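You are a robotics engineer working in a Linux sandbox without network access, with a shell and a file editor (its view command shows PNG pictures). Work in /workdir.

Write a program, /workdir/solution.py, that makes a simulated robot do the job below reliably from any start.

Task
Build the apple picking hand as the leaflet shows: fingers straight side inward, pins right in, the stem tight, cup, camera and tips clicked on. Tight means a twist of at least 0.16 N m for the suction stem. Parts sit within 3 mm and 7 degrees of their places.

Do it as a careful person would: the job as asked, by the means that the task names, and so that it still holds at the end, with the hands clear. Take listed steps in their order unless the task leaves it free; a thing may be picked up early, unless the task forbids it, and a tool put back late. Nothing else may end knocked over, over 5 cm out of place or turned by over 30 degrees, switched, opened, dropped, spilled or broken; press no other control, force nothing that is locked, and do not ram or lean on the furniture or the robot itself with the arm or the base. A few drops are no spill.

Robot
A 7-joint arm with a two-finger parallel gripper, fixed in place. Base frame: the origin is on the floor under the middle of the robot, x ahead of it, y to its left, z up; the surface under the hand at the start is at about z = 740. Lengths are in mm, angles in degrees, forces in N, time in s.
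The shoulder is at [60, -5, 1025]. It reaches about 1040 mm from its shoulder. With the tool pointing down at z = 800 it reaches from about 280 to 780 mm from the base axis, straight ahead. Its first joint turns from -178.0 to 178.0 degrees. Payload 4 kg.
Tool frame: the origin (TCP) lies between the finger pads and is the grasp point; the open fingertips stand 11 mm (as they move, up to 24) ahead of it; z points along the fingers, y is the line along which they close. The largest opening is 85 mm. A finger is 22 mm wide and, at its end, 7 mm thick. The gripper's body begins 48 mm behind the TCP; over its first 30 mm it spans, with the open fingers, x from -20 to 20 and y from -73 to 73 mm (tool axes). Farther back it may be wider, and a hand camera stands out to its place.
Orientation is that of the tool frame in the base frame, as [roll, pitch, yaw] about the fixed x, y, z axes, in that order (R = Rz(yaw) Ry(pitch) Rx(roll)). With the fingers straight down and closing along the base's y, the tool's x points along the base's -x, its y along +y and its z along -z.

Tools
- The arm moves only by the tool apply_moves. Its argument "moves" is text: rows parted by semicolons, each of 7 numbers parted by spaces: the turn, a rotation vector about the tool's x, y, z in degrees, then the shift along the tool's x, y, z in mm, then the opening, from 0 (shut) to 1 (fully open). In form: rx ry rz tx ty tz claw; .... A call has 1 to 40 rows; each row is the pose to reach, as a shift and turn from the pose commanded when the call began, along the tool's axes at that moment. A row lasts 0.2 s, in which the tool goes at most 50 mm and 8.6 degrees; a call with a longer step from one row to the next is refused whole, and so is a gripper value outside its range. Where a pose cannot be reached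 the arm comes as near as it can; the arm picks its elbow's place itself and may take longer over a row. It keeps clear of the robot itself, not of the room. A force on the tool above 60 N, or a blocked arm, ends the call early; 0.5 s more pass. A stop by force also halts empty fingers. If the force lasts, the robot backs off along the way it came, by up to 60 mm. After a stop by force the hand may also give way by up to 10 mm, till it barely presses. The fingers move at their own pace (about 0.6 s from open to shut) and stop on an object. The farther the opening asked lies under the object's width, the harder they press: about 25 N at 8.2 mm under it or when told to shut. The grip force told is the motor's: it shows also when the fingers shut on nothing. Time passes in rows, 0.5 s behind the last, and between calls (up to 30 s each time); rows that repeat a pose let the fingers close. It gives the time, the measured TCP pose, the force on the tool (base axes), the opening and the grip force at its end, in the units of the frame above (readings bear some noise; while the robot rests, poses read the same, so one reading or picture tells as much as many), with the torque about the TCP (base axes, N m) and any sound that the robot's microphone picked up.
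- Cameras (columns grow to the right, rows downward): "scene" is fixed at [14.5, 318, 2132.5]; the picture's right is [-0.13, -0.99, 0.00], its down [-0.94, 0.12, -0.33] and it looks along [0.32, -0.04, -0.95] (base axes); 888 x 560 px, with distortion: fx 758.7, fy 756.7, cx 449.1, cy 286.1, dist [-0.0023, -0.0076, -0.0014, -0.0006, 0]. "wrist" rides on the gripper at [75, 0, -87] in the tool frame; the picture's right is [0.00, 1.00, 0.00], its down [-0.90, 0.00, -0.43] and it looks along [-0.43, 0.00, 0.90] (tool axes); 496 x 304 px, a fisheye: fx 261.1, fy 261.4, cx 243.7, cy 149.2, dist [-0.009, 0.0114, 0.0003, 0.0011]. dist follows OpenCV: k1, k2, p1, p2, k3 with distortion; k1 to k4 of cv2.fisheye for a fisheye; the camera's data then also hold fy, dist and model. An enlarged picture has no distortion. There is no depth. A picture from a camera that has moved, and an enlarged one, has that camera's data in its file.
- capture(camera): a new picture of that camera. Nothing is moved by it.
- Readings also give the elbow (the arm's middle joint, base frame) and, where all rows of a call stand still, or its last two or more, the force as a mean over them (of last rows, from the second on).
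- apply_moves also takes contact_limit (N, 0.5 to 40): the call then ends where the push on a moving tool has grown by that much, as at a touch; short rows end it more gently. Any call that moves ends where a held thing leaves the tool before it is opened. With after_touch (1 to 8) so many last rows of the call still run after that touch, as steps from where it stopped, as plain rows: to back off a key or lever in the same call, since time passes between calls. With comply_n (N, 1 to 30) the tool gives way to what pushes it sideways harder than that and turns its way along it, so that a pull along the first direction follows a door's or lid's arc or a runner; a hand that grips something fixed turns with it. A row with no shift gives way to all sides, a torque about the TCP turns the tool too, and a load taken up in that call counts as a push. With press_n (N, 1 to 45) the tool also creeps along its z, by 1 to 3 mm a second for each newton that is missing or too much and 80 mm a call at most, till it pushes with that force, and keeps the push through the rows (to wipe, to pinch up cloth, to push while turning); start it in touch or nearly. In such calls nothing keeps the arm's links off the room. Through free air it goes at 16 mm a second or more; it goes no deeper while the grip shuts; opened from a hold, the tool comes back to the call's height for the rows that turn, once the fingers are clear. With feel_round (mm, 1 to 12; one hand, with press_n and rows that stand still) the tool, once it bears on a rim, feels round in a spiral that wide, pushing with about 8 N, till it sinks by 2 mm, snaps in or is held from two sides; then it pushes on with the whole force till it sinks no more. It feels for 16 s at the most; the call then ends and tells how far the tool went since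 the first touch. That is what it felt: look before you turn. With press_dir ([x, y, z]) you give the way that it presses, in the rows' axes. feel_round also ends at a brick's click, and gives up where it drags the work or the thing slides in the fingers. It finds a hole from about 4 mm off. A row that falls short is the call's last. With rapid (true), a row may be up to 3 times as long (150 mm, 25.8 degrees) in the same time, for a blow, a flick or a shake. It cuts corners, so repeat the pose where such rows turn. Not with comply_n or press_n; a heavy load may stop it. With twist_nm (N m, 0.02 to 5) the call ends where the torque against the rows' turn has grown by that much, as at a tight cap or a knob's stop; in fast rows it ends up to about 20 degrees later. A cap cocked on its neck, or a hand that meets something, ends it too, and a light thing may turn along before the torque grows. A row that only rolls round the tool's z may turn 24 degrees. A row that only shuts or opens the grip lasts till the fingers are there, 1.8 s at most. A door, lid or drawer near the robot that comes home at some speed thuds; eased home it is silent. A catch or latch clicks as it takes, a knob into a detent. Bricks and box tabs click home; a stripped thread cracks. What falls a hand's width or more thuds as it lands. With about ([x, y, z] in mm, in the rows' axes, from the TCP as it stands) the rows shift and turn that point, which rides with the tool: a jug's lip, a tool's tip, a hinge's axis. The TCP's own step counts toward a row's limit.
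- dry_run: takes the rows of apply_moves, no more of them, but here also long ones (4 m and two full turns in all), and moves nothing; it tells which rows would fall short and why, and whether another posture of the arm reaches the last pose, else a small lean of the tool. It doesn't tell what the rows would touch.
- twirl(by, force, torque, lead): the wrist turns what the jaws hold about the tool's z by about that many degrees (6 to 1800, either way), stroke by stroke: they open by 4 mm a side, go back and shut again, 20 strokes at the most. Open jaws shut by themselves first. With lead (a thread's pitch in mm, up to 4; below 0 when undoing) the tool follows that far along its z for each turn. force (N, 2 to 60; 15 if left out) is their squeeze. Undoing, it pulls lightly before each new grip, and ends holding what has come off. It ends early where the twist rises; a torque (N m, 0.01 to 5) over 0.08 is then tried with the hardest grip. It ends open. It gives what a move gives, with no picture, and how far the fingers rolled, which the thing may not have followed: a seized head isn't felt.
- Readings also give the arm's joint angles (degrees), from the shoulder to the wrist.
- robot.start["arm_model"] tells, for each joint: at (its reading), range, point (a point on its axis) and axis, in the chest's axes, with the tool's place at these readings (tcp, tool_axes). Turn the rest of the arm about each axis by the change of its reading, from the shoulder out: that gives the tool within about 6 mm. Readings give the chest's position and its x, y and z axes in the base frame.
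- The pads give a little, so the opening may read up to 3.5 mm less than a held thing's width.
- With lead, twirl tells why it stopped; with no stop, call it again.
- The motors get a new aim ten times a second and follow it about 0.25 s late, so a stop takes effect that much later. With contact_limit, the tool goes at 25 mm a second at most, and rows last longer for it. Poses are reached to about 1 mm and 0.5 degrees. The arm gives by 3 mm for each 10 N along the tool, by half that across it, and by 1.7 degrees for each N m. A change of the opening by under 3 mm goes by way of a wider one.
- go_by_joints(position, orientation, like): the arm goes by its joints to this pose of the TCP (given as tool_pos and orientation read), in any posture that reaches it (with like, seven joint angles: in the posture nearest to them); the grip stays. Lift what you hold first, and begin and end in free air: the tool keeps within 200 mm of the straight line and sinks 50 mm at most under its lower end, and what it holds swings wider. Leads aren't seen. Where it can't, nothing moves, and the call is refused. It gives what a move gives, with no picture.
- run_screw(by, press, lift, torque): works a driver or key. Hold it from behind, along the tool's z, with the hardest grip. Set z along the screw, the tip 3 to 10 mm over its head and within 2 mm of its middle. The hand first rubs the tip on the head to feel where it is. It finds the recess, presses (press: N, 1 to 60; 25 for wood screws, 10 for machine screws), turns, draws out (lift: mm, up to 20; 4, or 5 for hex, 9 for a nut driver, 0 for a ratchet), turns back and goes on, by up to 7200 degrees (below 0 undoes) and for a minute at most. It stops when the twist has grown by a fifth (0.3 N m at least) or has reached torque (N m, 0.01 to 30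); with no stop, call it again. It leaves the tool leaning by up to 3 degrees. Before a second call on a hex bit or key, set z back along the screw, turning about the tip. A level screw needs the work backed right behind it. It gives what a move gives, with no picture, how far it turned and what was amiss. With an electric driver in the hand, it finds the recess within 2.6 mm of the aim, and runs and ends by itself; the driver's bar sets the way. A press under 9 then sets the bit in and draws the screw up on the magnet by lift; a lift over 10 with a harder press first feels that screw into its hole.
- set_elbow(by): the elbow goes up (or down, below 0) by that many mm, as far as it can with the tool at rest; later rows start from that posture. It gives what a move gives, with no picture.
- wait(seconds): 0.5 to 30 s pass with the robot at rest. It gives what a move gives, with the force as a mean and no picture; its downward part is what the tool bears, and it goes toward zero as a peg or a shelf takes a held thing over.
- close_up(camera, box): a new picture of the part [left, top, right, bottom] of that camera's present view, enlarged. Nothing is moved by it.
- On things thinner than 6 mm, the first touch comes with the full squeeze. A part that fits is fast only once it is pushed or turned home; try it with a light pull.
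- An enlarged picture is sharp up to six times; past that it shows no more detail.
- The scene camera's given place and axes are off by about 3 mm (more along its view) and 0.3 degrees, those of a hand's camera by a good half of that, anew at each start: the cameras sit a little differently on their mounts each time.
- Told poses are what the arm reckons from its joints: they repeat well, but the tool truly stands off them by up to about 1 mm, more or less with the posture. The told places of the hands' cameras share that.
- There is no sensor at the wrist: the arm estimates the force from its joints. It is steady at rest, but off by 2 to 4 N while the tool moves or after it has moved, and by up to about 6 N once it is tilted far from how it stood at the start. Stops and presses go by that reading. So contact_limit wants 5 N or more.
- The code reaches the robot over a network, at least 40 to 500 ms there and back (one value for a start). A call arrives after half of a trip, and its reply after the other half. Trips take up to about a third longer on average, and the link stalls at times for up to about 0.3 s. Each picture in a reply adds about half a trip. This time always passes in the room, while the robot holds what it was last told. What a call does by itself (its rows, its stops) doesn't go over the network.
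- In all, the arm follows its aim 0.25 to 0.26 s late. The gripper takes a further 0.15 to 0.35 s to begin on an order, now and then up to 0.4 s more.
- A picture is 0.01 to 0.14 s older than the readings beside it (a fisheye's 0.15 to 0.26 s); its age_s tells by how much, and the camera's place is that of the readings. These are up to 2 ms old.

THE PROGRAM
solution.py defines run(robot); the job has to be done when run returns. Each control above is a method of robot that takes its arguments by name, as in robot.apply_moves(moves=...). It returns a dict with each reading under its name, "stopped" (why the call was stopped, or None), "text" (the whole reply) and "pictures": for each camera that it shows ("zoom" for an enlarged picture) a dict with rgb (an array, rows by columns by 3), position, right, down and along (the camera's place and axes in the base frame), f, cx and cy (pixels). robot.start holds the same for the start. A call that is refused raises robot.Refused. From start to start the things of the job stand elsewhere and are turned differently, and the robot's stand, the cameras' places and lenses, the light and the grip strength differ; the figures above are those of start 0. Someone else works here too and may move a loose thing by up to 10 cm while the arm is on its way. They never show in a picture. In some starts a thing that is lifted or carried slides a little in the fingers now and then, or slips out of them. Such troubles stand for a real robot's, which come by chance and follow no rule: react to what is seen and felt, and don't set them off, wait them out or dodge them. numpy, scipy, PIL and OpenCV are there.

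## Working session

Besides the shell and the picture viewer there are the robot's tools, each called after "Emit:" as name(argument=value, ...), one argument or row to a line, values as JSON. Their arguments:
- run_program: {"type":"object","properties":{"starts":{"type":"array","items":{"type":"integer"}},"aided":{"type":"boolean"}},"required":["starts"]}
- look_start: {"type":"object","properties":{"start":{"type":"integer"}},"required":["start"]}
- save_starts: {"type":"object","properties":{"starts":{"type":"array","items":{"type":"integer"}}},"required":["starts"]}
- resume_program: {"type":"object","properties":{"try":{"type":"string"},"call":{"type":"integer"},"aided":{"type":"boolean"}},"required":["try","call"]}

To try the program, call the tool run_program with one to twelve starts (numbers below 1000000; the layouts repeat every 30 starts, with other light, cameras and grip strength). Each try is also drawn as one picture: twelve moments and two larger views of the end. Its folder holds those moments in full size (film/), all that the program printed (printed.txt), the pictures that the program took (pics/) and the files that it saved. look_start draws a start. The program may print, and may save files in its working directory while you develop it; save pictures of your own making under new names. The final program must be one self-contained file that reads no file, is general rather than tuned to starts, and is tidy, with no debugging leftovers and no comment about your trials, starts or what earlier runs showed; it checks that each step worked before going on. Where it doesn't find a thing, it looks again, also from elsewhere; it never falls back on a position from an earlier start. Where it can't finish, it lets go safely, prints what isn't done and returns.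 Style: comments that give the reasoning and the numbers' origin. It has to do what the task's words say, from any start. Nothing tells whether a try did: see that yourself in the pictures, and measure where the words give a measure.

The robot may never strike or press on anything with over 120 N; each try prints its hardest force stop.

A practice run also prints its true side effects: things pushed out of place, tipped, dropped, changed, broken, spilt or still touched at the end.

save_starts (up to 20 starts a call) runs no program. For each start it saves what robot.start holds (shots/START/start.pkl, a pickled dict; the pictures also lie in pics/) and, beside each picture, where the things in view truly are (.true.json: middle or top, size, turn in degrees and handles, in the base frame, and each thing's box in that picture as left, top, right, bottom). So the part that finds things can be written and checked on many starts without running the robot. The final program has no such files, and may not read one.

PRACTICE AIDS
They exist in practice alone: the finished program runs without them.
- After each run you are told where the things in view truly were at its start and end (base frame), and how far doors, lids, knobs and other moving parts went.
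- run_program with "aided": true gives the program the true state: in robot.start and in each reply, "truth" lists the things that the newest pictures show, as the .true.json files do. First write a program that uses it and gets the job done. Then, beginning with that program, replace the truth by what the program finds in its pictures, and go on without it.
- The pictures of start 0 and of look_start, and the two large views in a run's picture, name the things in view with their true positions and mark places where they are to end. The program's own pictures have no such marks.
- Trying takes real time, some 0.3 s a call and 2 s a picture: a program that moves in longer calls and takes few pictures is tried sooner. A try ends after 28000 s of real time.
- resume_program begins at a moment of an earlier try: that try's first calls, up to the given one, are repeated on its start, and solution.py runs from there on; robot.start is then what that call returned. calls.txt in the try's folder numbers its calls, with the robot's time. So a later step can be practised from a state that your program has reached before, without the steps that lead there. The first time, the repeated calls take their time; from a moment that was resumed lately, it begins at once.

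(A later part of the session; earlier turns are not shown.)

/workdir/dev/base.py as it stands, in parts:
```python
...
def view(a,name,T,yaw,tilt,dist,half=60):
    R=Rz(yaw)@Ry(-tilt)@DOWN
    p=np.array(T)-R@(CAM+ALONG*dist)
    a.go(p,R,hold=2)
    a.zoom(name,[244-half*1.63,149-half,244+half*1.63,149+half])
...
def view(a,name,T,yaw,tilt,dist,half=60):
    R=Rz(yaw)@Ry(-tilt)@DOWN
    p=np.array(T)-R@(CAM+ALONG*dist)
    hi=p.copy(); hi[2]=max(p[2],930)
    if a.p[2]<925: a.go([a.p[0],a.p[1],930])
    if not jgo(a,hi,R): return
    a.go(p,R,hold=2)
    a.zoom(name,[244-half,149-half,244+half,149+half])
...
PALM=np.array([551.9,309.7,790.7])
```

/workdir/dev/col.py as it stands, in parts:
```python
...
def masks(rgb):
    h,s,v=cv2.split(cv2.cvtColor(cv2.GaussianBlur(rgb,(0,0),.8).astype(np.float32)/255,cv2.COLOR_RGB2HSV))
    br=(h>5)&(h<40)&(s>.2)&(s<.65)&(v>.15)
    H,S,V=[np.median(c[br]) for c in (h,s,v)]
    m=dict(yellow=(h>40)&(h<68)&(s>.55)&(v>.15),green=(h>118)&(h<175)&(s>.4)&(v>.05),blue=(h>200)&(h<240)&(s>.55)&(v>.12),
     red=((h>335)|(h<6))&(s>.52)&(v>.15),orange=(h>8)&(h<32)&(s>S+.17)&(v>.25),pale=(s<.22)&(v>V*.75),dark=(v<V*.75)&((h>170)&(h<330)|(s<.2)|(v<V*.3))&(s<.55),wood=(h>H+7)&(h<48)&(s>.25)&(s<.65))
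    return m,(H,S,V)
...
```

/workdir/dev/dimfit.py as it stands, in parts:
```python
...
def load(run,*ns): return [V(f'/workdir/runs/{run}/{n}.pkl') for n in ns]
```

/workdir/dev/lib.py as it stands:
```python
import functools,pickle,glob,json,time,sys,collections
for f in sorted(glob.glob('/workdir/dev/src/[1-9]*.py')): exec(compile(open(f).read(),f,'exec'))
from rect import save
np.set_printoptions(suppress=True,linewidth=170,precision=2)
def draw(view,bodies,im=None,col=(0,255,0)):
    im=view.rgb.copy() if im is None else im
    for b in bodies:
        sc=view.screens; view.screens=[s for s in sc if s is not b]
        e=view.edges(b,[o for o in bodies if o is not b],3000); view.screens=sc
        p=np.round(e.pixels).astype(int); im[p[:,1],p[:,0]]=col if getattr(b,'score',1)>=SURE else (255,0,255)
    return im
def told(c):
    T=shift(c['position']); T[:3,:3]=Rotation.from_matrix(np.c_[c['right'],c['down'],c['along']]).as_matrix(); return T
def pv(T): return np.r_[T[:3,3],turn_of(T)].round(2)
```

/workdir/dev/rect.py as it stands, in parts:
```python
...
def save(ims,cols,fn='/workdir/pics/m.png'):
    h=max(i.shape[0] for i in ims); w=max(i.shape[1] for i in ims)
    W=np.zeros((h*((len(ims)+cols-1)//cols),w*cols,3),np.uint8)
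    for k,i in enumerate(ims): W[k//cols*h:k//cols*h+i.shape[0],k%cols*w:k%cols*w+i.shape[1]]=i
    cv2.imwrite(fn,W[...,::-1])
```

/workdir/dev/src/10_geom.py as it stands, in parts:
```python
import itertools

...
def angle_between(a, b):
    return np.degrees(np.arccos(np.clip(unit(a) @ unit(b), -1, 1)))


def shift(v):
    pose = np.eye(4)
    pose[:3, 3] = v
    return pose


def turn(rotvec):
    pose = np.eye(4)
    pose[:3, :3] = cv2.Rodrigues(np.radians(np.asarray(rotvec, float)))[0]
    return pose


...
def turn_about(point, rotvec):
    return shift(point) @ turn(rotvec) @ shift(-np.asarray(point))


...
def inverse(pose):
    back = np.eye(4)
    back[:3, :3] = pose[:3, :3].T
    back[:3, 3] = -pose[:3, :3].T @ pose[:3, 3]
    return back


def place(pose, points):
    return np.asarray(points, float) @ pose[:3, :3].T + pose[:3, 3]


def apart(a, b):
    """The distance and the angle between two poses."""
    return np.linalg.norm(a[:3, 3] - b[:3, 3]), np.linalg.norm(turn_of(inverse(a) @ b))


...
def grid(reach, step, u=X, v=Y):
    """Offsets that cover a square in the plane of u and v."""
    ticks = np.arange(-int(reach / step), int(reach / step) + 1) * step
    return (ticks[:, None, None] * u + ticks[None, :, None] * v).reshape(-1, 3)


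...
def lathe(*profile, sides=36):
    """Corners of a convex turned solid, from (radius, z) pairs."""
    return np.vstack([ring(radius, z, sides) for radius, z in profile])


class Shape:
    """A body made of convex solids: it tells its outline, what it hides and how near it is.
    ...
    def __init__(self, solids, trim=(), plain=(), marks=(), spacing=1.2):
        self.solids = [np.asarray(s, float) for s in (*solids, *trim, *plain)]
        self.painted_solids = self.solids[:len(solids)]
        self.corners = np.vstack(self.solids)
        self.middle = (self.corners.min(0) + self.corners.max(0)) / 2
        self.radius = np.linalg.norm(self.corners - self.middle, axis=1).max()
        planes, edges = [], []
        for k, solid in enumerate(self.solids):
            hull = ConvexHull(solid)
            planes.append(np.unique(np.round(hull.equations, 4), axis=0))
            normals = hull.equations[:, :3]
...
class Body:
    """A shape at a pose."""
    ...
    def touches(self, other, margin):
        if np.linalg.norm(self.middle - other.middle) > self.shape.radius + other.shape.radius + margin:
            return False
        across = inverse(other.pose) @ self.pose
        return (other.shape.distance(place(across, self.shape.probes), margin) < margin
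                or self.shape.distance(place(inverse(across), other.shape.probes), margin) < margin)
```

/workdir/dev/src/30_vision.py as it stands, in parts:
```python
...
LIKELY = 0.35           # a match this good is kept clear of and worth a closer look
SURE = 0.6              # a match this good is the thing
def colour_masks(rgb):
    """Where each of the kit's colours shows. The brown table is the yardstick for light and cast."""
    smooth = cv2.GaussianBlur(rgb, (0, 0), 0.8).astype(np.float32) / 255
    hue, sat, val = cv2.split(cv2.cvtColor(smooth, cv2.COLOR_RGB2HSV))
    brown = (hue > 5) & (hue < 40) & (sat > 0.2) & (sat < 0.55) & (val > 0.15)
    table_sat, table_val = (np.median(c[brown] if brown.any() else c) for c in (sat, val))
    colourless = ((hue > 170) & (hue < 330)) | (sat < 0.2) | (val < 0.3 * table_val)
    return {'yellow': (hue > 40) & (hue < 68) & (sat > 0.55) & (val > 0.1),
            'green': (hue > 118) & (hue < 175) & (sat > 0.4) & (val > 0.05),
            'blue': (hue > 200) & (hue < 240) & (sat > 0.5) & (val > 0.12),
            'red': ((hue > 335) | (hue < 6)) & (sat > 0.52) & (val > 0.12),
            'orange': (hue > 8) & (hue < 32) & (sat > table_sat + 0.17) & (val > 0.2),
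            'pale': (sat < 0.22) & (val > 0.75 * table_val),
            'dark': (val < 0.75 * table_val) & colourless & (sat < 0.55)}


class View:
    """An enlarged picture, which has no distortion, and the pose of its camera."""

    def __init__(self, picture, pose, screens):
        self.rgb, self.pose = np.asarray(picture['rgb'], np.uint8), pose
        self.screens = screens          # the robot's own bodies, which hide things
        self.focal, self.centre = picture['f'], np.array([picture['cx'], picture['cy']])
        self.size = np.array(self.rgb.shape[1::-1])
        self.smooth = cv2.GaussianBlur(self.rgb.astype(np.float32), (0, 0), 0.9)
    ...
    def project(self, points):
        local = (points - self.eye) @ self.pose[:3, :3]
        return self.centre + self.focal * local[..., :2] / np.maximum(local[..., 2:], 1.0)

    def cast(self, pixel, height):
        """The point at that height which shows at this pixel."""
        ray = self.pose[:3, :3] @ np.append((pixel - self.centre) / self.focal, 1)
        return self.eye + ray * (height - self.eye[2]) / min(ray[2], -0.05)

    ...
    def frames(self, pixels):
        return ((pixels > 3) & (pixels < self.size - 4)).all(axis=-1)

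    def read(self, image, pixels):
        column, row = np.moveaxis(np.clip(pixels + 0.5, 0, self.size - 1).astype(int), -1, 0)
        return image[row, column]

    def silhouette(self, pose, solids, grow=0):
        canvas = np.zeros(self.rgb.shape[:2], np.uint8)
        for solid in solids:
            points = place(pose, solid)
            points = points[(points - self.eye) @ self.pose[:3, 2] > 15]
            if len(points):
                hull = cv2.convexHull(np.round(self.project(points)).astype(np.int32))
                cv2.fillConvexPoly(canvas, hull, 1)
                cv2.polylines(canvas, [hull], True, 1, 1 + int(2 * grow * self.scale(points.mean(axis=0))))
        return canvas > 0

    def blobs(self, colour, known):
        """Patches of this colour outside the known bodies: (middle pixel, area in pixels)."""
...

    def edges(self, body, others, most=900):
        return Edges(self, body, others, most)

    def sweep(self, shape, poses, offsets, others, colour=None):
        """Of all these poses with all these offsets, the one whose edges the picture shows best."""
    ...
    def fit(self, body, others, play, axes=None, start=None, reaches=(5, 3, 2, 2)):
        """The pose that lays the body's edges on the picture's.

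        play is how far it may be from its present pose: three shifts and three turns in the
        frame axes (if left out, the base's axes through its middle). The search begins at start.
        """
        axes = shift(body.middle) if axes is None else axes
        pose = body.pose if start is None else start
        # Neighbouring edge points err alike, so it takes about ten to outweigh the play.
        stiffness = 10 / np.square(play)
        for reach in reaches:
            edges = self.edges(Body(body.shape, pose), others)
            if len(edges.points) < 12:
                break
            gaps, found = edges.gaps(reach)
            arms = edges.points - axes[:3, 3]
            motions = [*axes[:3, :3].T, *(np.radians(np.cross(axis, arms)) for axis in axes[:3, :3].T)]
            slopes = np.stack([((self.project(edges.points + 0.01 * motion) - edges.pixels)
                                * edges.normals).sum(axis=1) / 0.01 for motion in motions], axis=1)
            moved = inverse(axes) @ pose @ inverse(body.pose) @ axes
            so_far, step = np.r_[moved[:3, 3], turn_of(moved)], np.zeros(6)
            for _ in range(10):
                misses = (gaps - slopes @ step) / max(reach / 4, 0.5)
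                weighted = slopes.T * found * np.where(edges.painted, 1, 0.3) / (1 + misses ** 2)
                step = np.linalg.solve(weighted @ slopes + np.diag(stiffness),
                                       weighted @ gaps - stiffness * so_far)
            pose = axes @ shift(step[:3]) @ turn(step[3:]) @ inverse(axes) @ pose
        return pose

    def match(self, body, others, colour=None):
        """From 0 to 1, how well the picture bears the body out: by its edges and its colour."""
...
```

View /workdir/pics/m.png

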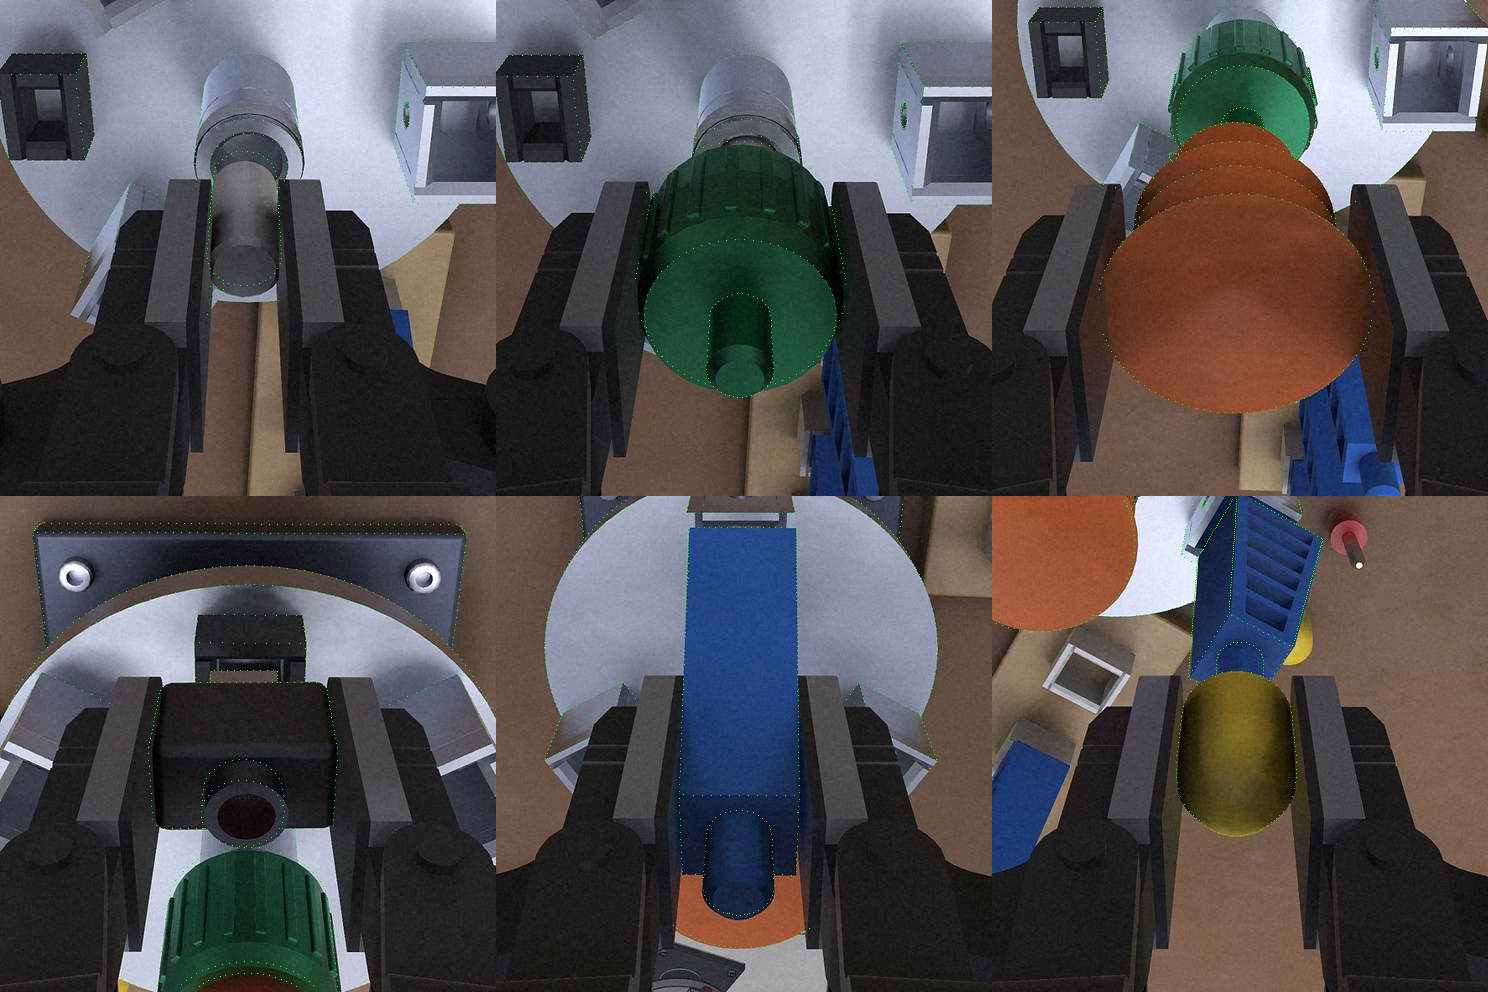

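```bash
cd /workdir/dev && python3 - <<'E'
s=open('src/30_vision.py').read()
s=s.replace("""            'pale': (sat""","""            'grey': sat < 0.22,
            'pale': (sat""")
a=s.index('    def silhouette'); b=s.index('    def edges(self')
s=s[:a]+'''    def hull(self, points):
        """The convex polygon of pixels that these points span, or None if they are behind the camera."""
        points = points[(points - self.eye) @ self.pose[:3, 2] > 15]
        return cv2.convexHull(self.project(points).astype(np.float32))[:, 0] if len(points) else None

    def cover(self, bodies, grow=3):
        """The pixels that these bodies take up when grown by so many mm."""
        canvas = np.zeros(self.rgb.shape[:2], np.uint8)
        for points in (place(body.pose, solid) for body in bodies for solid in body.shape.solids):
            hull = self.hull(points)
            if hull is not None:
                hull = np.round(hull).astype(np.int32)
                cv2.fillConvexPoly(canvas, hull, 1)
                cv2.polylines(canvas, [hull], True, 1, 1 + int(2 * grow * self.scale(points.mean(axis=0))))
        return canvas > 0

'''+s[b:]
s=s.replace('''class View:''','''def blobs(mask):
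    """The patches of a mask as convex polygons, the largest first."""
    mask = cv2.morphologyEx(mask.astype(np.uint8), cv2.MORPH_OPEN, np.ones((3, 3), np.uint8))
    mask = cv2.morphologyEx(mask, cv2.MORPH_CLOSE, np.ones((5, 5), np.uint8))
    contours, _ = cv2.findContours(mask, cv2.RETR_EXTERNAL, cv2.CHAIN_APPROX_SIMPLE)
    return sorted((cv2.convexHull(contour)[:, 0].astype(np.float32) for contour in contours),
                  key=cv2.contourArea, reverse=True)


def centroid(polygon):
    moments = cv2.moments(polygon)
    return np.float32([moments['m10'], moments['m01']]) / np.float32(moments['m00'] + 1e-9)


class View:''')
s=s.replace('''so it takes about ten to outweigh the play.
        stiffness = 10 /''','''so the play is made to weigh as much as four.
        stiffness = 4 /''')
open('src/30_vision.py','w').write(s)
s=open('src/10_geom.py').read()
s=s.replace("self.painted_solids = self.solids[:len(solids)]","self.painted_corners = np.vstack(solids)")
s=s.replace("import itertools","import functools\nimport itertools")
open('src/10_geom.py','w').write(s)
E
cat > src/40_world.py <<'E'


# --------------------------------------------------------------------------------------
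# What stands where. Every picture checks all the things that it shows and adds new ones,
# so parts that were moved or dropped are found just as they were at first.
# --------------------------------------------------------------------------------------
WORK_RADIUS = 600       # round the palm; beyond it lie the floor and other benches


class Thing(Body):
    """Something on the table. host is the rack or the palm that it sits in, seat its place on the palm."""

    def __init__(self, kind, pose, height, host=None):
        super().__init__(kind.shape, pose)
        self.kind, self.host, self.seat = kind, host, None
        self.height = height        # of its origin over the table; one picture can't tell it well
        self.score, self.scale = 0.0, 0.0

    @property
    def upright(self):
        return abs(self.pose[2, 2]) > 0.98


class World:
    def __init__(self):
        self.things, self.table = [], TABLE_Z

    def one(self, kind):
        return next((thing for thing in self.things if thing.kind is kind), None)

    @property
    def palm(self):
        return self.one(PALM)

    def loose(self, kind):
        return [thing for thing in self.things if thing.kind is kind and thing.seat is None]

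    def seated(self, seat):
        return next((thing for thing in self.things if thing.seat is seat), None)

    def besides(self, thing):
        return [other for other in self.things if other is not thing]

    def refine(self, view, thing, others, reach=10, yaws=(0,)):
        """A copy of the thing, fitted to the picture within reach of where it is taken to be."""
        kind, scale = thing.kind, view.scale(thing.middle)
        pose = shift(Z * (self.table + thing.height - thing.pose[2, 3])) @ thing.pose
        pose = view.sweep(kind.shape, [turn_about(thing.middle, Z * yaw) @ pose for yaw in yaws],
                          grid(reach, 1.5 / scale), others, kind.colour)
        tilt_play = 0.1 if thing.upright and thing.host is None else 1.5
        found = Thing(kind, pose, thing.height, thing.host)
        found.pose = view.fit(found, others, (3, 3, 0.3, tilt_play, tilt_play, 4))
        found.score, found.scale = view.match(found, others, kind.colour if kind in PARTS else None), scale
        return found

    def track(self, view, thing):
        """Bring a thing's pose up to date. False if the view would show it but doesn't."""
        others = [other for other in self.besides(thing) if other.score >= SURE or other.kind not in PARTS]
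        if view.edges(thing, others).share_seen < 0.5:
            return True
        found = self.refine(view, thing, others, yaws=(0,) if thing.kind.round and thing.upright else (0, -3, 3))
        closer = found.scale > 0.8 * thing.scale
        if found.score < (SURE if thing.kind in PARTS and closer else LIKELY):
            return False
        if closer or (found.score >= SURE and apart(found.pose, thing.pose)[0] > 5):
            thing.pose, thing.score, thing.scale = found.pose, found.score, found.scale
        return True

    def move_palm(self, pose):
        """The palm is screwed down: where it seems to shift, the frame has, and all else with it."""
        old = self.palm.pose
        for thing in self.things:
            on_palm = thing.kind is PALM or thing.seat is not None
            thing.pose = (pose @ inverse(old) if on_palm else shift(pose[:3, 3] - old[:3, 3])) @ thing.pose
        self.table = pose[2, 3] - DISC_HEIGHT

    def sight_palm(self, view, reach=4, height_play=0.15):
        """The palm's pose by this view, or None if too little of it shows."""
        palm, others = self.palm, self.besides(self.palm)
        if len(view.edges(palm, others).points) < 120:
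            return None
        pose = view.sweep(palm.shape, [palm.pose], grid(reach, 1.5 / view.scale(palm.middle)), others)
        pose = view.fit(Body(palm.shape, pose), others, (3, 3, height_play, 0.01, 0.01, 1))
        return pose if view.match(Body(palm.shape, pose), others) > 0.5 else None

    def find_fixture(self, view, kind, mask, spots, area, yaws):
        """A palm, rack or holder, from a blob of about that area (mm2) that shows at one of its spots."""
        others = [thing for thing in self.things if thing.kind is not kind and thing.score >= SURE]
        found = []
        for blob in blobs(mask):
            point = view.cast(centroid(blob), self.table + spots[0][2] + (kind is PALM) * DISC_HEIGHT)
            scale = view.scale(point)
            if not 0.25 < cv2.contourArea(blob) / scale ** 2 / area < 4 or len(found) >= 5:
                continue
            poses = [shift(point) @ turn(Z * yaw) @ shift(-spot) for yaw in yaws for spot in spots]
            pose = view.sweep(kind.shape, poses, grid(8, 2 / scale), [])
            thing = Thing(kind, pose, pose[2, 3] - self.table)
            if view.edges(thing, others).share_seen > 0.6:
                found.append(self.refine(view, thing, others, yaws=(0, -1.5, 1.5)))
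                if found[-1].score > 0.7:
                    break
        best = max(found, key=lambda thing: thing.score, default=None)
        return best if best is not None and best.score > 0.5 else None

    def find_palm(self, view):
        mask = view.masks['pale'] & ~view.cover(view.screens)
        return self.find_fixture(view, PALM, mask, [np.zeros(3)], np.pi * 60 ** 2, range(0, 360, 4))

    def find_leaflet(self, view):
        """It stands behind the palm and faces the robot; its edges tell just where."""
        ground = shift(-DISC_HEIGHT * Z) @ self.palm.pose @ shift(170 * X)
        step = 2.5 / view.scale(ground[:3, 3])
        offsets = grid(300, step)
        offsets = offsets[np.abs(offsets[:, 0]) < 90] @ ground[:3, :3].T
        pose = view.sweep(LEAFLET.shape, [ground @ turn(Z * yaw) for yaw in range(-16, 17, 2)],
                          offsets, [], LEAFLET.colour)
        return self.refine(view, Thing(LEAFLET, pose, 0.0), [], yaws=np.arange(-2, 2.1, 0.5))

    def find_part(self, view, kind, blob):
        """The likeliest way in which a part of this kind, in a rack or on the table, makes this blob."""
        corners, middle, area = kind.shape.painted_corners, centroid(blob), cv2.contourArea(blob)

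        def overlap(pose):
            hull = view.hull(place(pose, corners))
            if hull is None:
                return 0.0
            shared = cv2.intersectConvexConvex(hull, blob)[0]
            return shared / (area + cv2.contourArea(hull) - shared)

        def centred(pose):
            centre = place(pose, corners).mean(axis=0)
            target = view.cast(middle, self.table + centre[2])
            pose = shift(target - centre) @ pose
            return shift(target - view.cast(centroid(view.hull(place(pose, corners))), target[2])) @ pose

        others = [thing for thing in self.things if thing.score >= SURE or thing.kind not in PARTS]
        found = [self.refine(view, Thing(kind, rack.pose @ slot, slot[2, 3], rack), others, reach=3)
                 for rack in self.things if rack.kind.content is kind
                 for slot in rack.kind.slots if overlap(rack.pose @ slot) > 0.15]
        for rest in kind.rests:
            if max((part.score for part in found), default=0) > 0.85:
                break
            alike = kind.round and abs(rest[2, 2]) > 0.98
            poses = [centred(turn(Z * yaw) @ rest) for yaw in range(0, 360, 360 if alike else 6)]
            # A blob's shape leaves in doubt which end is which, so each quarter turn gets its chance.
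            for quarter in range(0, len(poses), 15):
                pose = max(poses[quarter:quarter + 15], key=overlap)
                if overlap(pose) > 0.3:
                    found.append(self.refine(view, Thing(kind, pose, rest[2, 3]), others, reach=6,
                                             yaws=(0,) if alike else (0, -4, 4, -10, 10)))
        found = [part for part in found
                 if part.host is not None or not any(part.touches(other, -2) for other in others)]
        return max(found, key=lambda part: part.score, default=None)

    def update(self, view):
        """Check the known things against the view, then account for the colours that are left over."""
        doubtful = [thing for thing in self.things if thing.kind in PARTS and thing.seat is None
                    and thing.score < SURE and view.frames(view.project(thing.middle))]
        self.things = [thing for thing in self.things if thing not in doubtful]
        gone = [thing for thing in self.things
                if thing.kind not in (PALM, LEAFLET) and thing.seat is None and not self.track(view, thing)]
        self.things = [thing for thing in self.things if thing not in gone or thing.kind not in PARTS]

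        work_area = Body(WORK_AREA, shift(-DISC_HEIGHT * Z) @ self.palm.pose)
        free = view.cover([work_area], 0) & ~view.cover([*view.screens, self.one(LEAFLET)], grow=5)

        def unexplained(colour, wanted):
            # Any thing has pale, grey or dark spots, but only its like shares a part's hue.
            neutral = colour in ('pale', 'grey', 'dark')
            return view.masks[colour] & free & ~view.cover(
                [thing for thing in self.things if (neutral or thing.kind.colour == colour)
                 and not (thing in gone and thing.kind is wanted)])

        for kind in (FINGER_RACK, PIN_RACK, FINGER, PIN, CUP, STEM, TIP, HOLDER, CAMERA, FILTER):
            if kind in PARTS:
                for blob in blobs(unexplained(kind.colour, kind))[:6]:
                    part = self.find_part(view, kind, blob)
                    if part is not None and part.score > LIKELY:
                        self.things.append(part)
            elif self.one(kind) in (None, *gone):
                if kind is HOLDER:
                    found = self.find_fixture(view, kind, unexplained('grey', kind), [22 * Z], 350, range(0, 180, 5))
                else:
                    middle = kind.content.shape.painted_corners.mean(axis=0) * Z
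                    spots = np.unique(np.round([place(slot, middle) for slot in kind.slots]), axis=0)
                    found = self.find_fixture(view, kind, unexplained(kind.content.colour, kind), spots,
                                              kind.content.shape.radius ** 2 / 2.5, range(0, 360, 3))
                if found is not None:
                    self.things = self.besides(self.one(kind)) + [found]


WORK_AREA = Shape([lathe((WORK_RADIUS, -1), (WORK_RADIUS / 2, 0), (WORK_RADIUS / 4, 0.1))], spacing=200)
E
cat > ts.py <<'E'
from lib import *
def scene(i,centre=None,half=None):
    s=pickle.load(open(f'../shots/{i}/start.pkl','rb')); c=dict(s['pictures']['scene'])
    K=np.array([[c['f'],0,c['cx']],[0,c['fy'],c['cy']],[0,0,1]]); K2=K.copy(); K2[1,1]=c['f']
    if centre is not None:
        z=444/half; K2[:2]*=z; K2[:2,2]-=centre*z-[444,280]
    c['rgb']=cv2.undistort(c['rgb'],K,np.array(c['dist']),None,K2); c['f'],c['cx'],c['cy']=K2[0,0],K2[0,2],K2[1,2]
    return View(c,told(c),[])
NAMES={'picker finger':FINGER,'locking pin':PIN,'air filter':FILTER,'finger tip':TIP,'suction stem':STEM,'suction cup':CUP,'camera module':CAMERA,'camera holder':HOLDER,'pin holder':PIN_RACK}
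if __name__=='__main__':
  out=[]
  for i in eval(sys.argv[1]):
    t=time.time(); w=World(); v=scene(i); p=w.find_palm(v)
    if p is None: print(i,'no palm'); continue
    w.things.append(p); t1=time.time(); w.things.append(w.find_leaflet(v)); t2=time.time()
    v=scene(i,v.project(p.middle),v.scale(p.middle)*480); w.update(v)
    tr=[x for x in json.load(open(f'../shots/{i}/pics/000_scene.true.json'))['things'] if x['name'] in NAMES]; s=''; used=[]
    for x in tr:
        c=[(np.linalg.norm(t.middle-x['centre']),k) for k,t in enumerate(w.things) if t.kind is NAMES[x['name']]]
        if c and min(c)[0]<20: t_=w.things[min(c)[1]]; used.append(t_); s+=f" {t_.kind.name[-3:]}:{t_.score:.2f}"+('' if abs(angle_between(t_.pose[:3,2],Z)-x['tilt'])<15 else '(TILT)')
        else: s+=' MISS '+x['name']
    print(i,'t %.0f %.0f %.0f'%(t1-t,t2-t1,time.time()-t2),s,'|',[(t.kind.name,round(float(t.score),2)) for t in w.things if t not in used])
    pickle.dump([(t.kind.name,t.pose,t.height,t.host and t.host.kind.name,t.score) for t in w.things],open(f'/tmp/w{i}.pkl','wb'))
    out.append(draw(v,w.things)[40:500])
  save(out[:6],2)
E
python3 ts.py "range(15)"
```

```text
0 t 0 2 3  ger:0.85 pin:0.86 ger:0.92 pin:0.88 ger:0.82 pin:0.86 ter:0.99 tip:0.98 tip:0.94 tip:0.89 tem:0.76 cup:0.80 era:0.86(TILT) der:0.70 ack:0.72 | [('palm', 0.77), ('leaflet', 0.78), ('finger rack', 0.51), ('air filter', 0.93)]
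1 t 0 2 6  MISS picker finger pin:0.87 MISS picker finger pin:0.84 MISS picker finger pin:0.82 ter:0.99 tip:1.00 tip:0.93 tip:0.96 tem:0.71 cup:0.80 era:0.79 | [('palm', 0.66), ('leaflet', 0.77), ('pin rack', 0.67), ('camera holder', 0.73), ('camera', 0.43), ('camera', 0.76), ('air filter', 0.41), ('air filter', 0.85), ('air filter', 0.74), ('air filter', 0.56)]
2 t 0 1 3  ger:0.90 pin:0.88 ger:0.87 pin:0.95 ger:0.87 pin:0.95 ter:0.74 tip:0.98 tip:1.00 tip:1.00 tem:0.79 cup:0.86 era:0.84 der:0.72 ack:0.79 | [('palm', 0.76), ('leaflet', 1.0), ('finger rack', 0.56), ('air filter', 0.71), ('air filter', 0.74), ('air filter', 0.84)]
3 t 0 1 5  MISS picker finger pin:0.86 MISS picker finger pin:0.86 MISS picker finger pin:0.89 ter:1.00 tip:1.00 tip:0.93 tip:1.00 tem:0.78 cup:0.84 era:0.78(TILT) der:0.75 ack:0.71 | [('palm', 0.76), ('leaflet', 1.0), ('camera', 0.97), ('air filter', 0.62), ('air filter', 0.56), ('air filter', 0.64), ('air filter', 0.7), ('air filter', 0.54)]
4 t 0 2 4  MISS picker finger pin:0.88 MISS picker finger pin:0.92 MISS picker finger pin:0.84 ter:0.99 tip:0.99 tip:0.90 tip:0.98 tem:0.73 cup:1.00 era:0.85(TILT) | [('palm', 0.74), ('leaflet', 0.64), ('pin rack', 0.73), ('finger', 0.38), ('camera holder', 0.65), ('camera', 0.37), ('air filter', 0.53), ('air filter', 0.53), ('air filter', 0.49)]
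5 t 0 2 4  ger:0.90 pin:0.87 ger:0.89 pin:0.84 ger:0.84 pin:0.80 ter:0.99 tip:0.96 tip:1.00 tip:0.63 tem:0.77 cup:0.87 era:0.93 | [('palm', 0.77), ('leaflet', 0.74), ('finger rack', 0.58), ('pin rack', 0.68), ('camera holder', 0.66), ('air filter', 0.5)]
6 t 0 2 3  ger:0.88 pin:0.87 ger:0.89 pin:0.85 ger:0.85 pin:0.84 ter:0.93 tip:1.00 tip:0.99 tip:1.00 tem:0.73 cup:0.83 era:0.86 | [('palm', 0.71), ('leaflet', 0.62), ('finger rack', 0.55), ('pin rack', 0.78), ('camera holder', 0.74), ('camera', 0.59)]
7 t 0 2 5  MISS picker finger pin:0.71 MISS picker finger pin:0.77 MISS picker finger pin:0.77 ter:1.00 tip:0.89 tip:1.00 tip:0.92 tem:0.57 cup:0.90 era:0.68 | [('palm', 0.7), ('leaflet', 0.7), ('pin rack', 0.71), ('finger', 0.69), ('finger', 0.68), ('finger', 0.63), ('camera holder', 0.76), ('camera', 0.45), ('camera', 0.4), ('camera', 0.37), ('air filter', 0.69), ('air filter', 0.74), ('air filter', 0.76)]
8 t 0 2 3  MISS picker finger pin:0.90 MISS picker finger pin:0.87 MISS picker finger pin:0.94 ter:1.00 tip:0.97 tip:0.98 tip:0.98 tem:0.80 MISS suction cup era:0.93 der:0.78 | [('palm', 0.7), ('leaflet', 0.8), ('pin rack', 0.89), ('finger', 0.39), ('finger', 0.36), ('finger', 0.37), ('air filter', 0.53), ('air filter', 0.65)]
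9 t 0 2 3  ger:0.87 pin:0.82 MISS picker finger pin:0.82 ger:0.91 pin:0.92 ter:0.97 tip:0.99 tip:1.00 tip:1.00 tem:0.72 cup:0.98 era:0.79(TILT) | [('palm', 0.76), ('leaflet', 0.65), ('finger rack', 0.51), ('pin rack', 0.76), ('camera holder', 0.66), ('camera', 0.58)]
10 t 0 2 5  ger:0.91 pin:0.82 ger:0.87 pin:0.83 ger:0.84 pin:0.90 ter:1.00 tip:1.00 tip:1.00 tip:1.00 tem:0.77 cup:0.83 era:0.83 ack:0.72 der:0.80 | [('palm', 0.66), ('leaflet', 0.77), ('finger rack', 0.64), ('finger tip', 0.69), ('finger tip', 0.88), ('camera', 0.5), ('air filter', 0.49)]
11 t 0 1 6  ger:0.80 pin:0.72 ger:0.76 pin:0.74 ger:0.77 pin:0.60 ter:0.85 tip:0.98 tip:1.00 tip:1.00 tem:0.67 cup:0.51 era:0.70 ack:0.74 MISS camera holder | [('palm', 0.67), ('leaflet', 0.65), ('finger rack', 0.7), ('camera', 0.74), ('air filter', 0.78), ('air filter', 0.6)]
12 t 1 1 4  ger:0.89 pin:0.84 ger:0.88 pin:0.86 ger:0.88 pin:0.88 ter:0.79 tip:0.95 tip:0.89 tip:1.00 tem:0.69 MISS suction cup era:0.61 ack:0.70 | [('palm', 0.66), ('leaflet', 0.8), ('finger rack', 0.57), ('camera holder', 0.82), ('air filter', 0.42)]
13 t 0 2 2  MISS picker finger pin:0.86 MISS picker finger pin:0.85 MISS picker finger pin:0.87 MISS air filter tip:1.00 tip:0.97 tip:1.00 tem:0.74 cup:0.92 era:0.86 ack:0.74 der:0.77 | [('palm', 0.77), ('leaflet', 0.72), ('finger', 0.42), ('air filter', 0.58), ('air filter', 0.61)]
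14 t 0 2 5  MISS picker finger pin:0.87 MISS picker finger pin:0.90 MISS picker finger pin:0.77 ter:1.00 tip:1.00 tip:0.98 tip:0.98 tem:0.77 cup:0.84 era:0.68(TILT) der:0.70 ack:0.68 | [('palm', 0.76), ('leaflet', 0.92), ('finger', 0.4), ('finger', 0.39), ('camera', 0.54), ('air filter', 0.52), ('air filter', 0.77), ('air filter', 0.56), ('air filter', 0.66)]
```

View /workdir/pics/m.png

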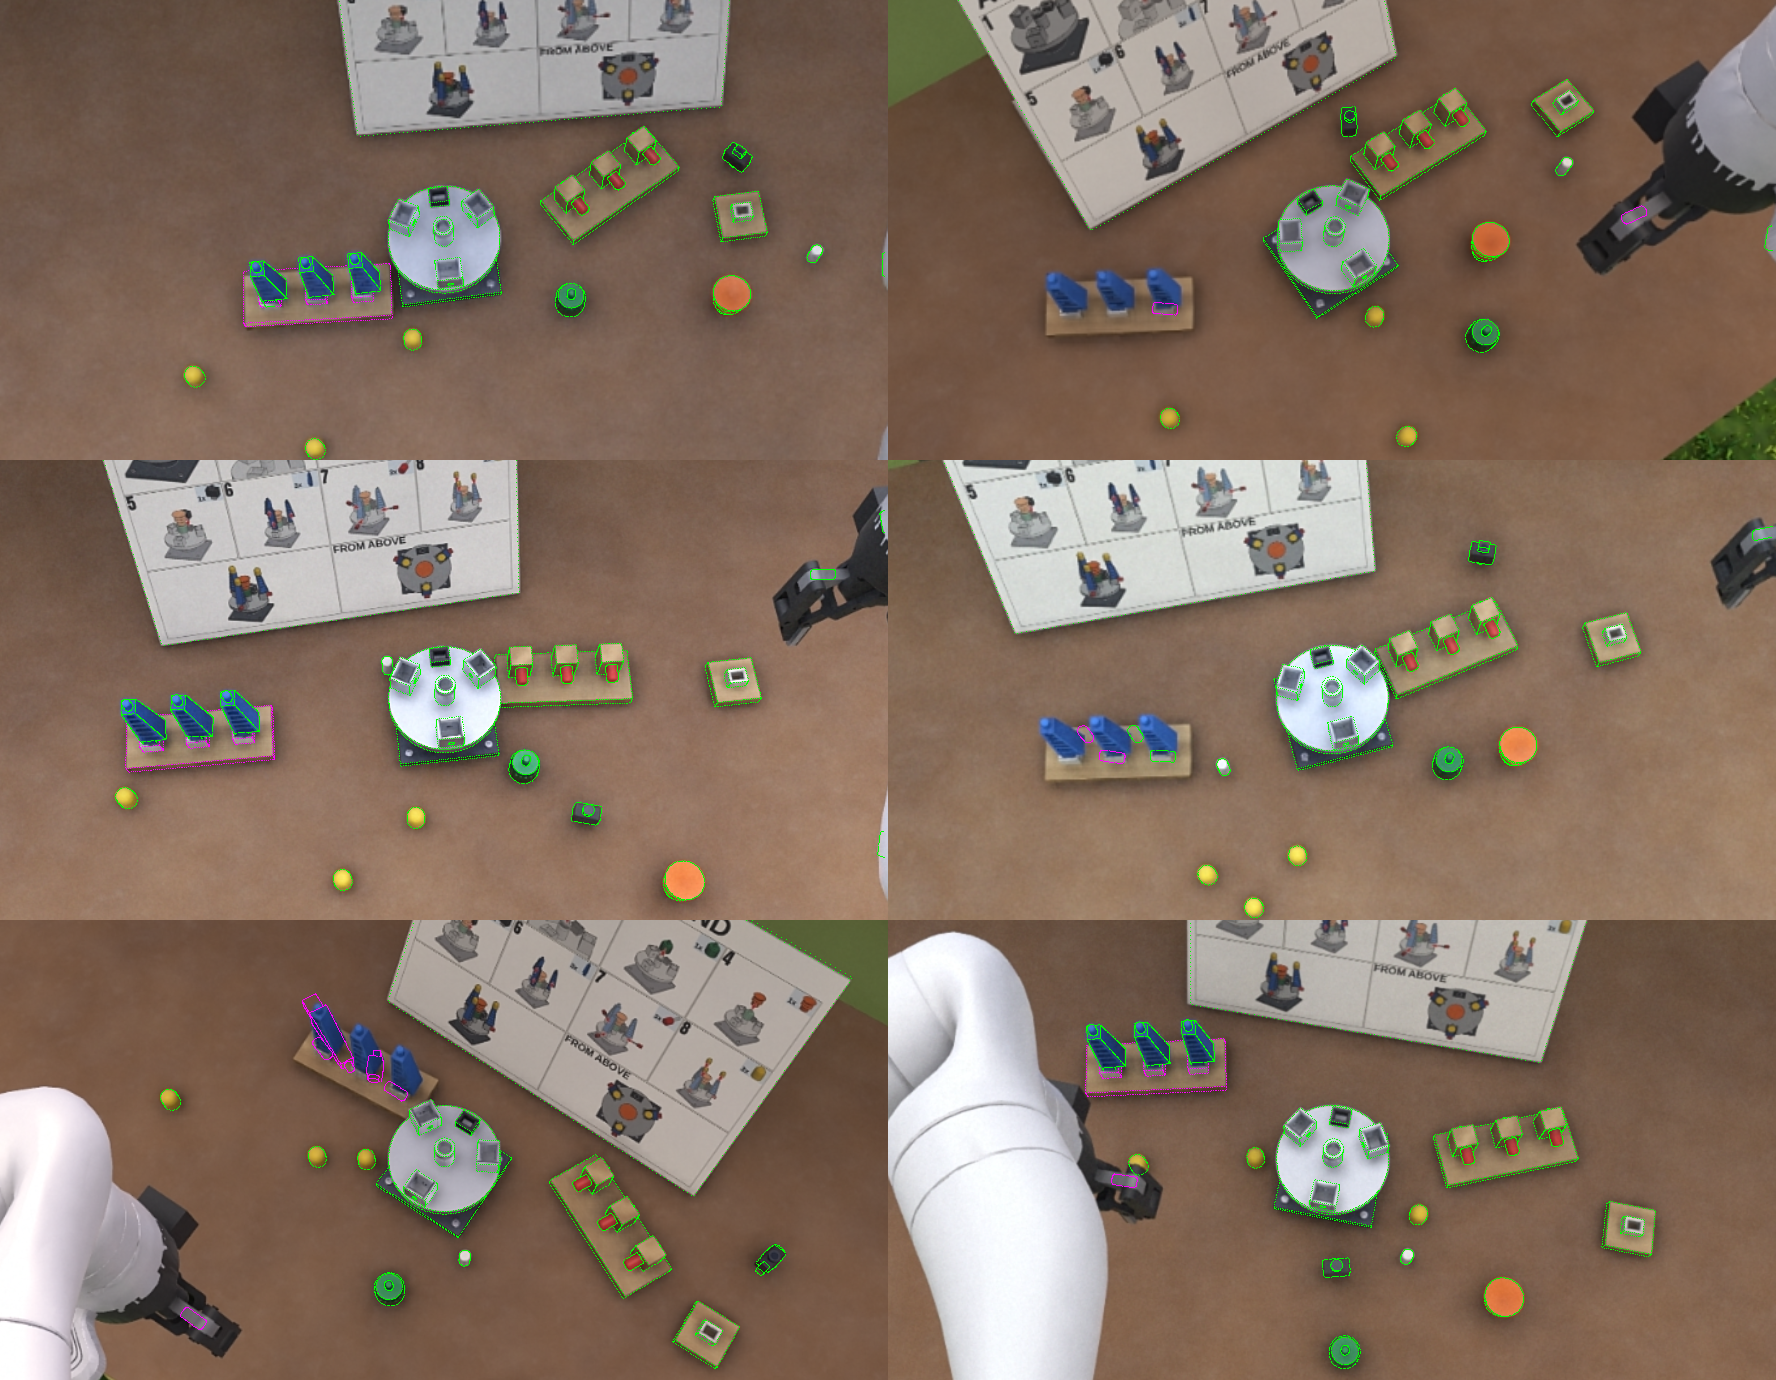

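```bash
cd /workdir && python3 -c "
import json
for i in range(15):
    T=json.load(open(f'shots/{i}/pics/000_scene.true.json'))['things']
    print(i,[(t['name'][:10],t['tilt']) for t in T if t['name'] not in('picker finger','locking pin') and (t['tilt']>3 or t['name'] not in('air filter','finger tip','suction stem','suction cup','camera module'))])"
```

```text
0 [('camera hol', 0), ('pin holder', 0)]
1 []
2 [('camera hol', 0), ('pin holder', 0)]
3 [('camera hol', 0), ('pin holder', 0)]
4 []
5 [('finger hol', 0)]
6 []
7 []
8 [('camera hol', 0)]
9 []
10 [('pin holder', 0), ('camera hol', 0)]
11 [('pin holder', 0), ('camera hol', 0), ('leaflet', 0)]
12 [('camera mod', 90), ('pin holder', 0)]
13 [('pin holder', 0), ('camera hol', 0)]
14 [('camera hol', 0), ('pin holder', 0)]
```

```bash
cd /workdir/dev && grep -n "press\|twirl\|touch\|snap" ../runs/005_start0/printed.txt | cut -c1-230 | head -24; grep -n "twirl" -B6 -A3 ../runs/005_start0/solution.py | tail -14
```

```text
24: press5 {} t 48.1 [550.6, 309.2, 851.2] [179.9, 0.1, -90.1] F [-4.9, -1.8, 4.3] M [0.01, -0.04, -0.04] w 30.4 24.3 {'mean force': [-4.75, -1.71, 4.11]}
26:twirl t 108.3 [550.5, 310.1, 847.5] [-179.7, 0.4, -89.9] F [-0.7, 0.3, 0.0] M [-0.08, -0.24, 0.08] w 45.6 0.1 {'mean force': [-0.71, 0.41, -0.11], 'fingers rolled': 720.0, 'strokes': 5}
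42:twirl t 176.8 [550.3, 309.9, 844.5] [-179.4, -0.1, -21.6] F [-0.6, 1.0, 0.7] M [-0.13, -0.06, -0.07] w 45.6 0.1 {'stopped': 'the twist at the wrist rose to the torque asked for', 'mean force': [-0.75, 0.83, 0.52], 'fingers roll
63: press8 {} t 203.5 [551.5, 310.5, 893.0] [180.0, 0.1, -90.1] F [-2.7, -0.6, 8.1] M [-0.07, 0.09, 0.08] w 38.8 18.5 {'mean force': [-2.22, -0.49, 6.48]}
64: press14 {} t 205.2 [550.9, 310.0, 882.9] [180.0, 0.2, -90.1] F [-5.5, -0.2, 6.4] M [-0.13, 0.0, -0.01] w 38.8 18.5 {'mean force': [-3.81, 0.07, 6.79], 'heard': 'snap'}
65: press20 {} t 206.8 [551.1, 310.0, 881.8] [-179.7, 0.3, -90.0] F [-9.1, -1.7, 18.6] M [-0.13, -0.12, 0.02] w 39.2 18.8 {'mean force': [-8.54, -1.66, 16.55]}
66: press28 {} t 208.6 [550.9, 311.5, 869.2] [-179.7, 0.3, -90.0] F [-8.7, -1.6, 16.4] M [0.05, -0.13, -0.01] w 41.6 21.3 {'mean force': [-9.61, -2.28, 19.23]}
72: press8 {} t 240.1 [596.4, 310.2, 838.5] [-179.8, -0.2, 0.1] F [-4.7, -2.7, 7.3] M [0.11, 0.09, -0.03] w 28.0 20.0 {'mean force': [-4.1, -2.32, 6.32]}
73: press14 {} t 241.8 [596.3, 310.2, 830.7] [179.9, 0.1, 0.1] F [-5.4, -3.6, 9.0] M [-0.07, 0.24, -0.04] w 28.0 19.7 {'mean force': [-5.86, -3.76, 8.85], 'heard': 'snap'}
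74: press20 {} t 243.5 [596.6, 310.4, 830.1] [-179.8, -0.2, 0.1] F [-7.4, -4.7, 18.5] M [-0.05, 0.19, -0.03] w 28.0 19.7 {'mean force': [-7.53, -4.61, 16.67]}
75: press28 {} t 246.1 [600.0, 310.4, 819.0] [180.0, -0.6, 0.0] F [-4.9, -3.8, 20.7] M [-0.2, -0.07, 0.04] w 27.6 23.7 {'mean force': [-6.02, -4.06, 20.47]}
82: press8 {} t 274.6 [506.2, 309.4, 904.6] [179.9, -0.4, 179.8] F [-3.6, -2.4, 7.1] M [-0.09, -0.07, -0.06] w 18.4 24.6 {'mean force': [-3.25, -2.05, 6.41]}
83: press14 {} t 276.2 [506.4, 309.3, 904.3] [179.7, -0.4, 179.8] F [-4.3, -2.6, 14.2] M [-0.07, 0.07, -0.03] w 18.4 24.5 {'mean force': [-4.25, -2.56, 13.09]}
91: press8 {'press_dir': [-0.9402823984533734, 0.0034906514152236792, 0.340377476504349]} t 304.6 [448.7, 310.1, 815.1] [179.6, 19.8, -179.8] F [-6.3, 0.6, -1.2] M [-0.02, -0.18, 0.01] w 12.8 20.3 {'mean force': [-5.98, -0.24, -0.
92: press14 {'press_dir': [-0.9408750367866026, -0.0058553695372554546, 0.33870323263794144]} t 306.3 [450.9, 310.5, 813.0] [179.7, 19.4, -179.8] F [-12.2, -1.3, -3.4] M [0.13, -0.07, -0.02] w 12.8 20.9 {'mean force': [-11.15, -1.
98: press8 {} t 334.8 [506.7, 309.9, 917.8] [-179.7, 0.0, -60.0] F [-1.3, -0.4, 7.6] M [0.03, -0.05, 0.01] w 18.8 21.7 {'mean force': [-1.27, -0.41, 6.45]}
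99: press14 {} t 336.5 [507.4, 310.4, 913.3] [-179.7, 0.0, -60.0] F [-2.2, 0.1, 12.8] M [-0.12, 0.08, 0.01] w 18.8 21.2 {'mean force': [-1.55, -0.19, 9.88], 'heard': 'snap'}
100: press20 {} t 338.2 [507.4, 310.3, 910.8] [-179.6, 0.1, -59.9] F [-3.1, -0.9, 20.1] M [-0.1, 0.13, 0.04] w 18.8 21.6 {'mean force': [-2.54, -0.36, 17.31]}
96-    grip(a,25); say(a,'open'); mv(a,a.p+Z*40); truth(a,'air filter'); hand(a,'d_fil')
97-    pick(a,'suction stem',[476,182],739.3+5+23,R,31)
98-    fly(a,PALM+Z*(33+12+28+6),R); hand(a,'h_stem'); say(a,'pre')
99-    mv(a,PALM+Z*(33+28-20),R,3,contact_limit=6); say(a,'in')
100-    press(a,5); truth(a,'suction stem')
101-    for k in range(3):
102:        a.take(robot.twirl(by=720,force=15,torque=0.22,lead=2)); say(a,'twirl'); truth(a,'suction stem'); print(a.last['text'])
103-        if 'twist' in a.last['text'] or 'torque' in a.last['text']: break
104-    a.claw=a.last['grip_width']/85
105-    mv(a,a.p+Z*40); hand(a,'d_stem')
```

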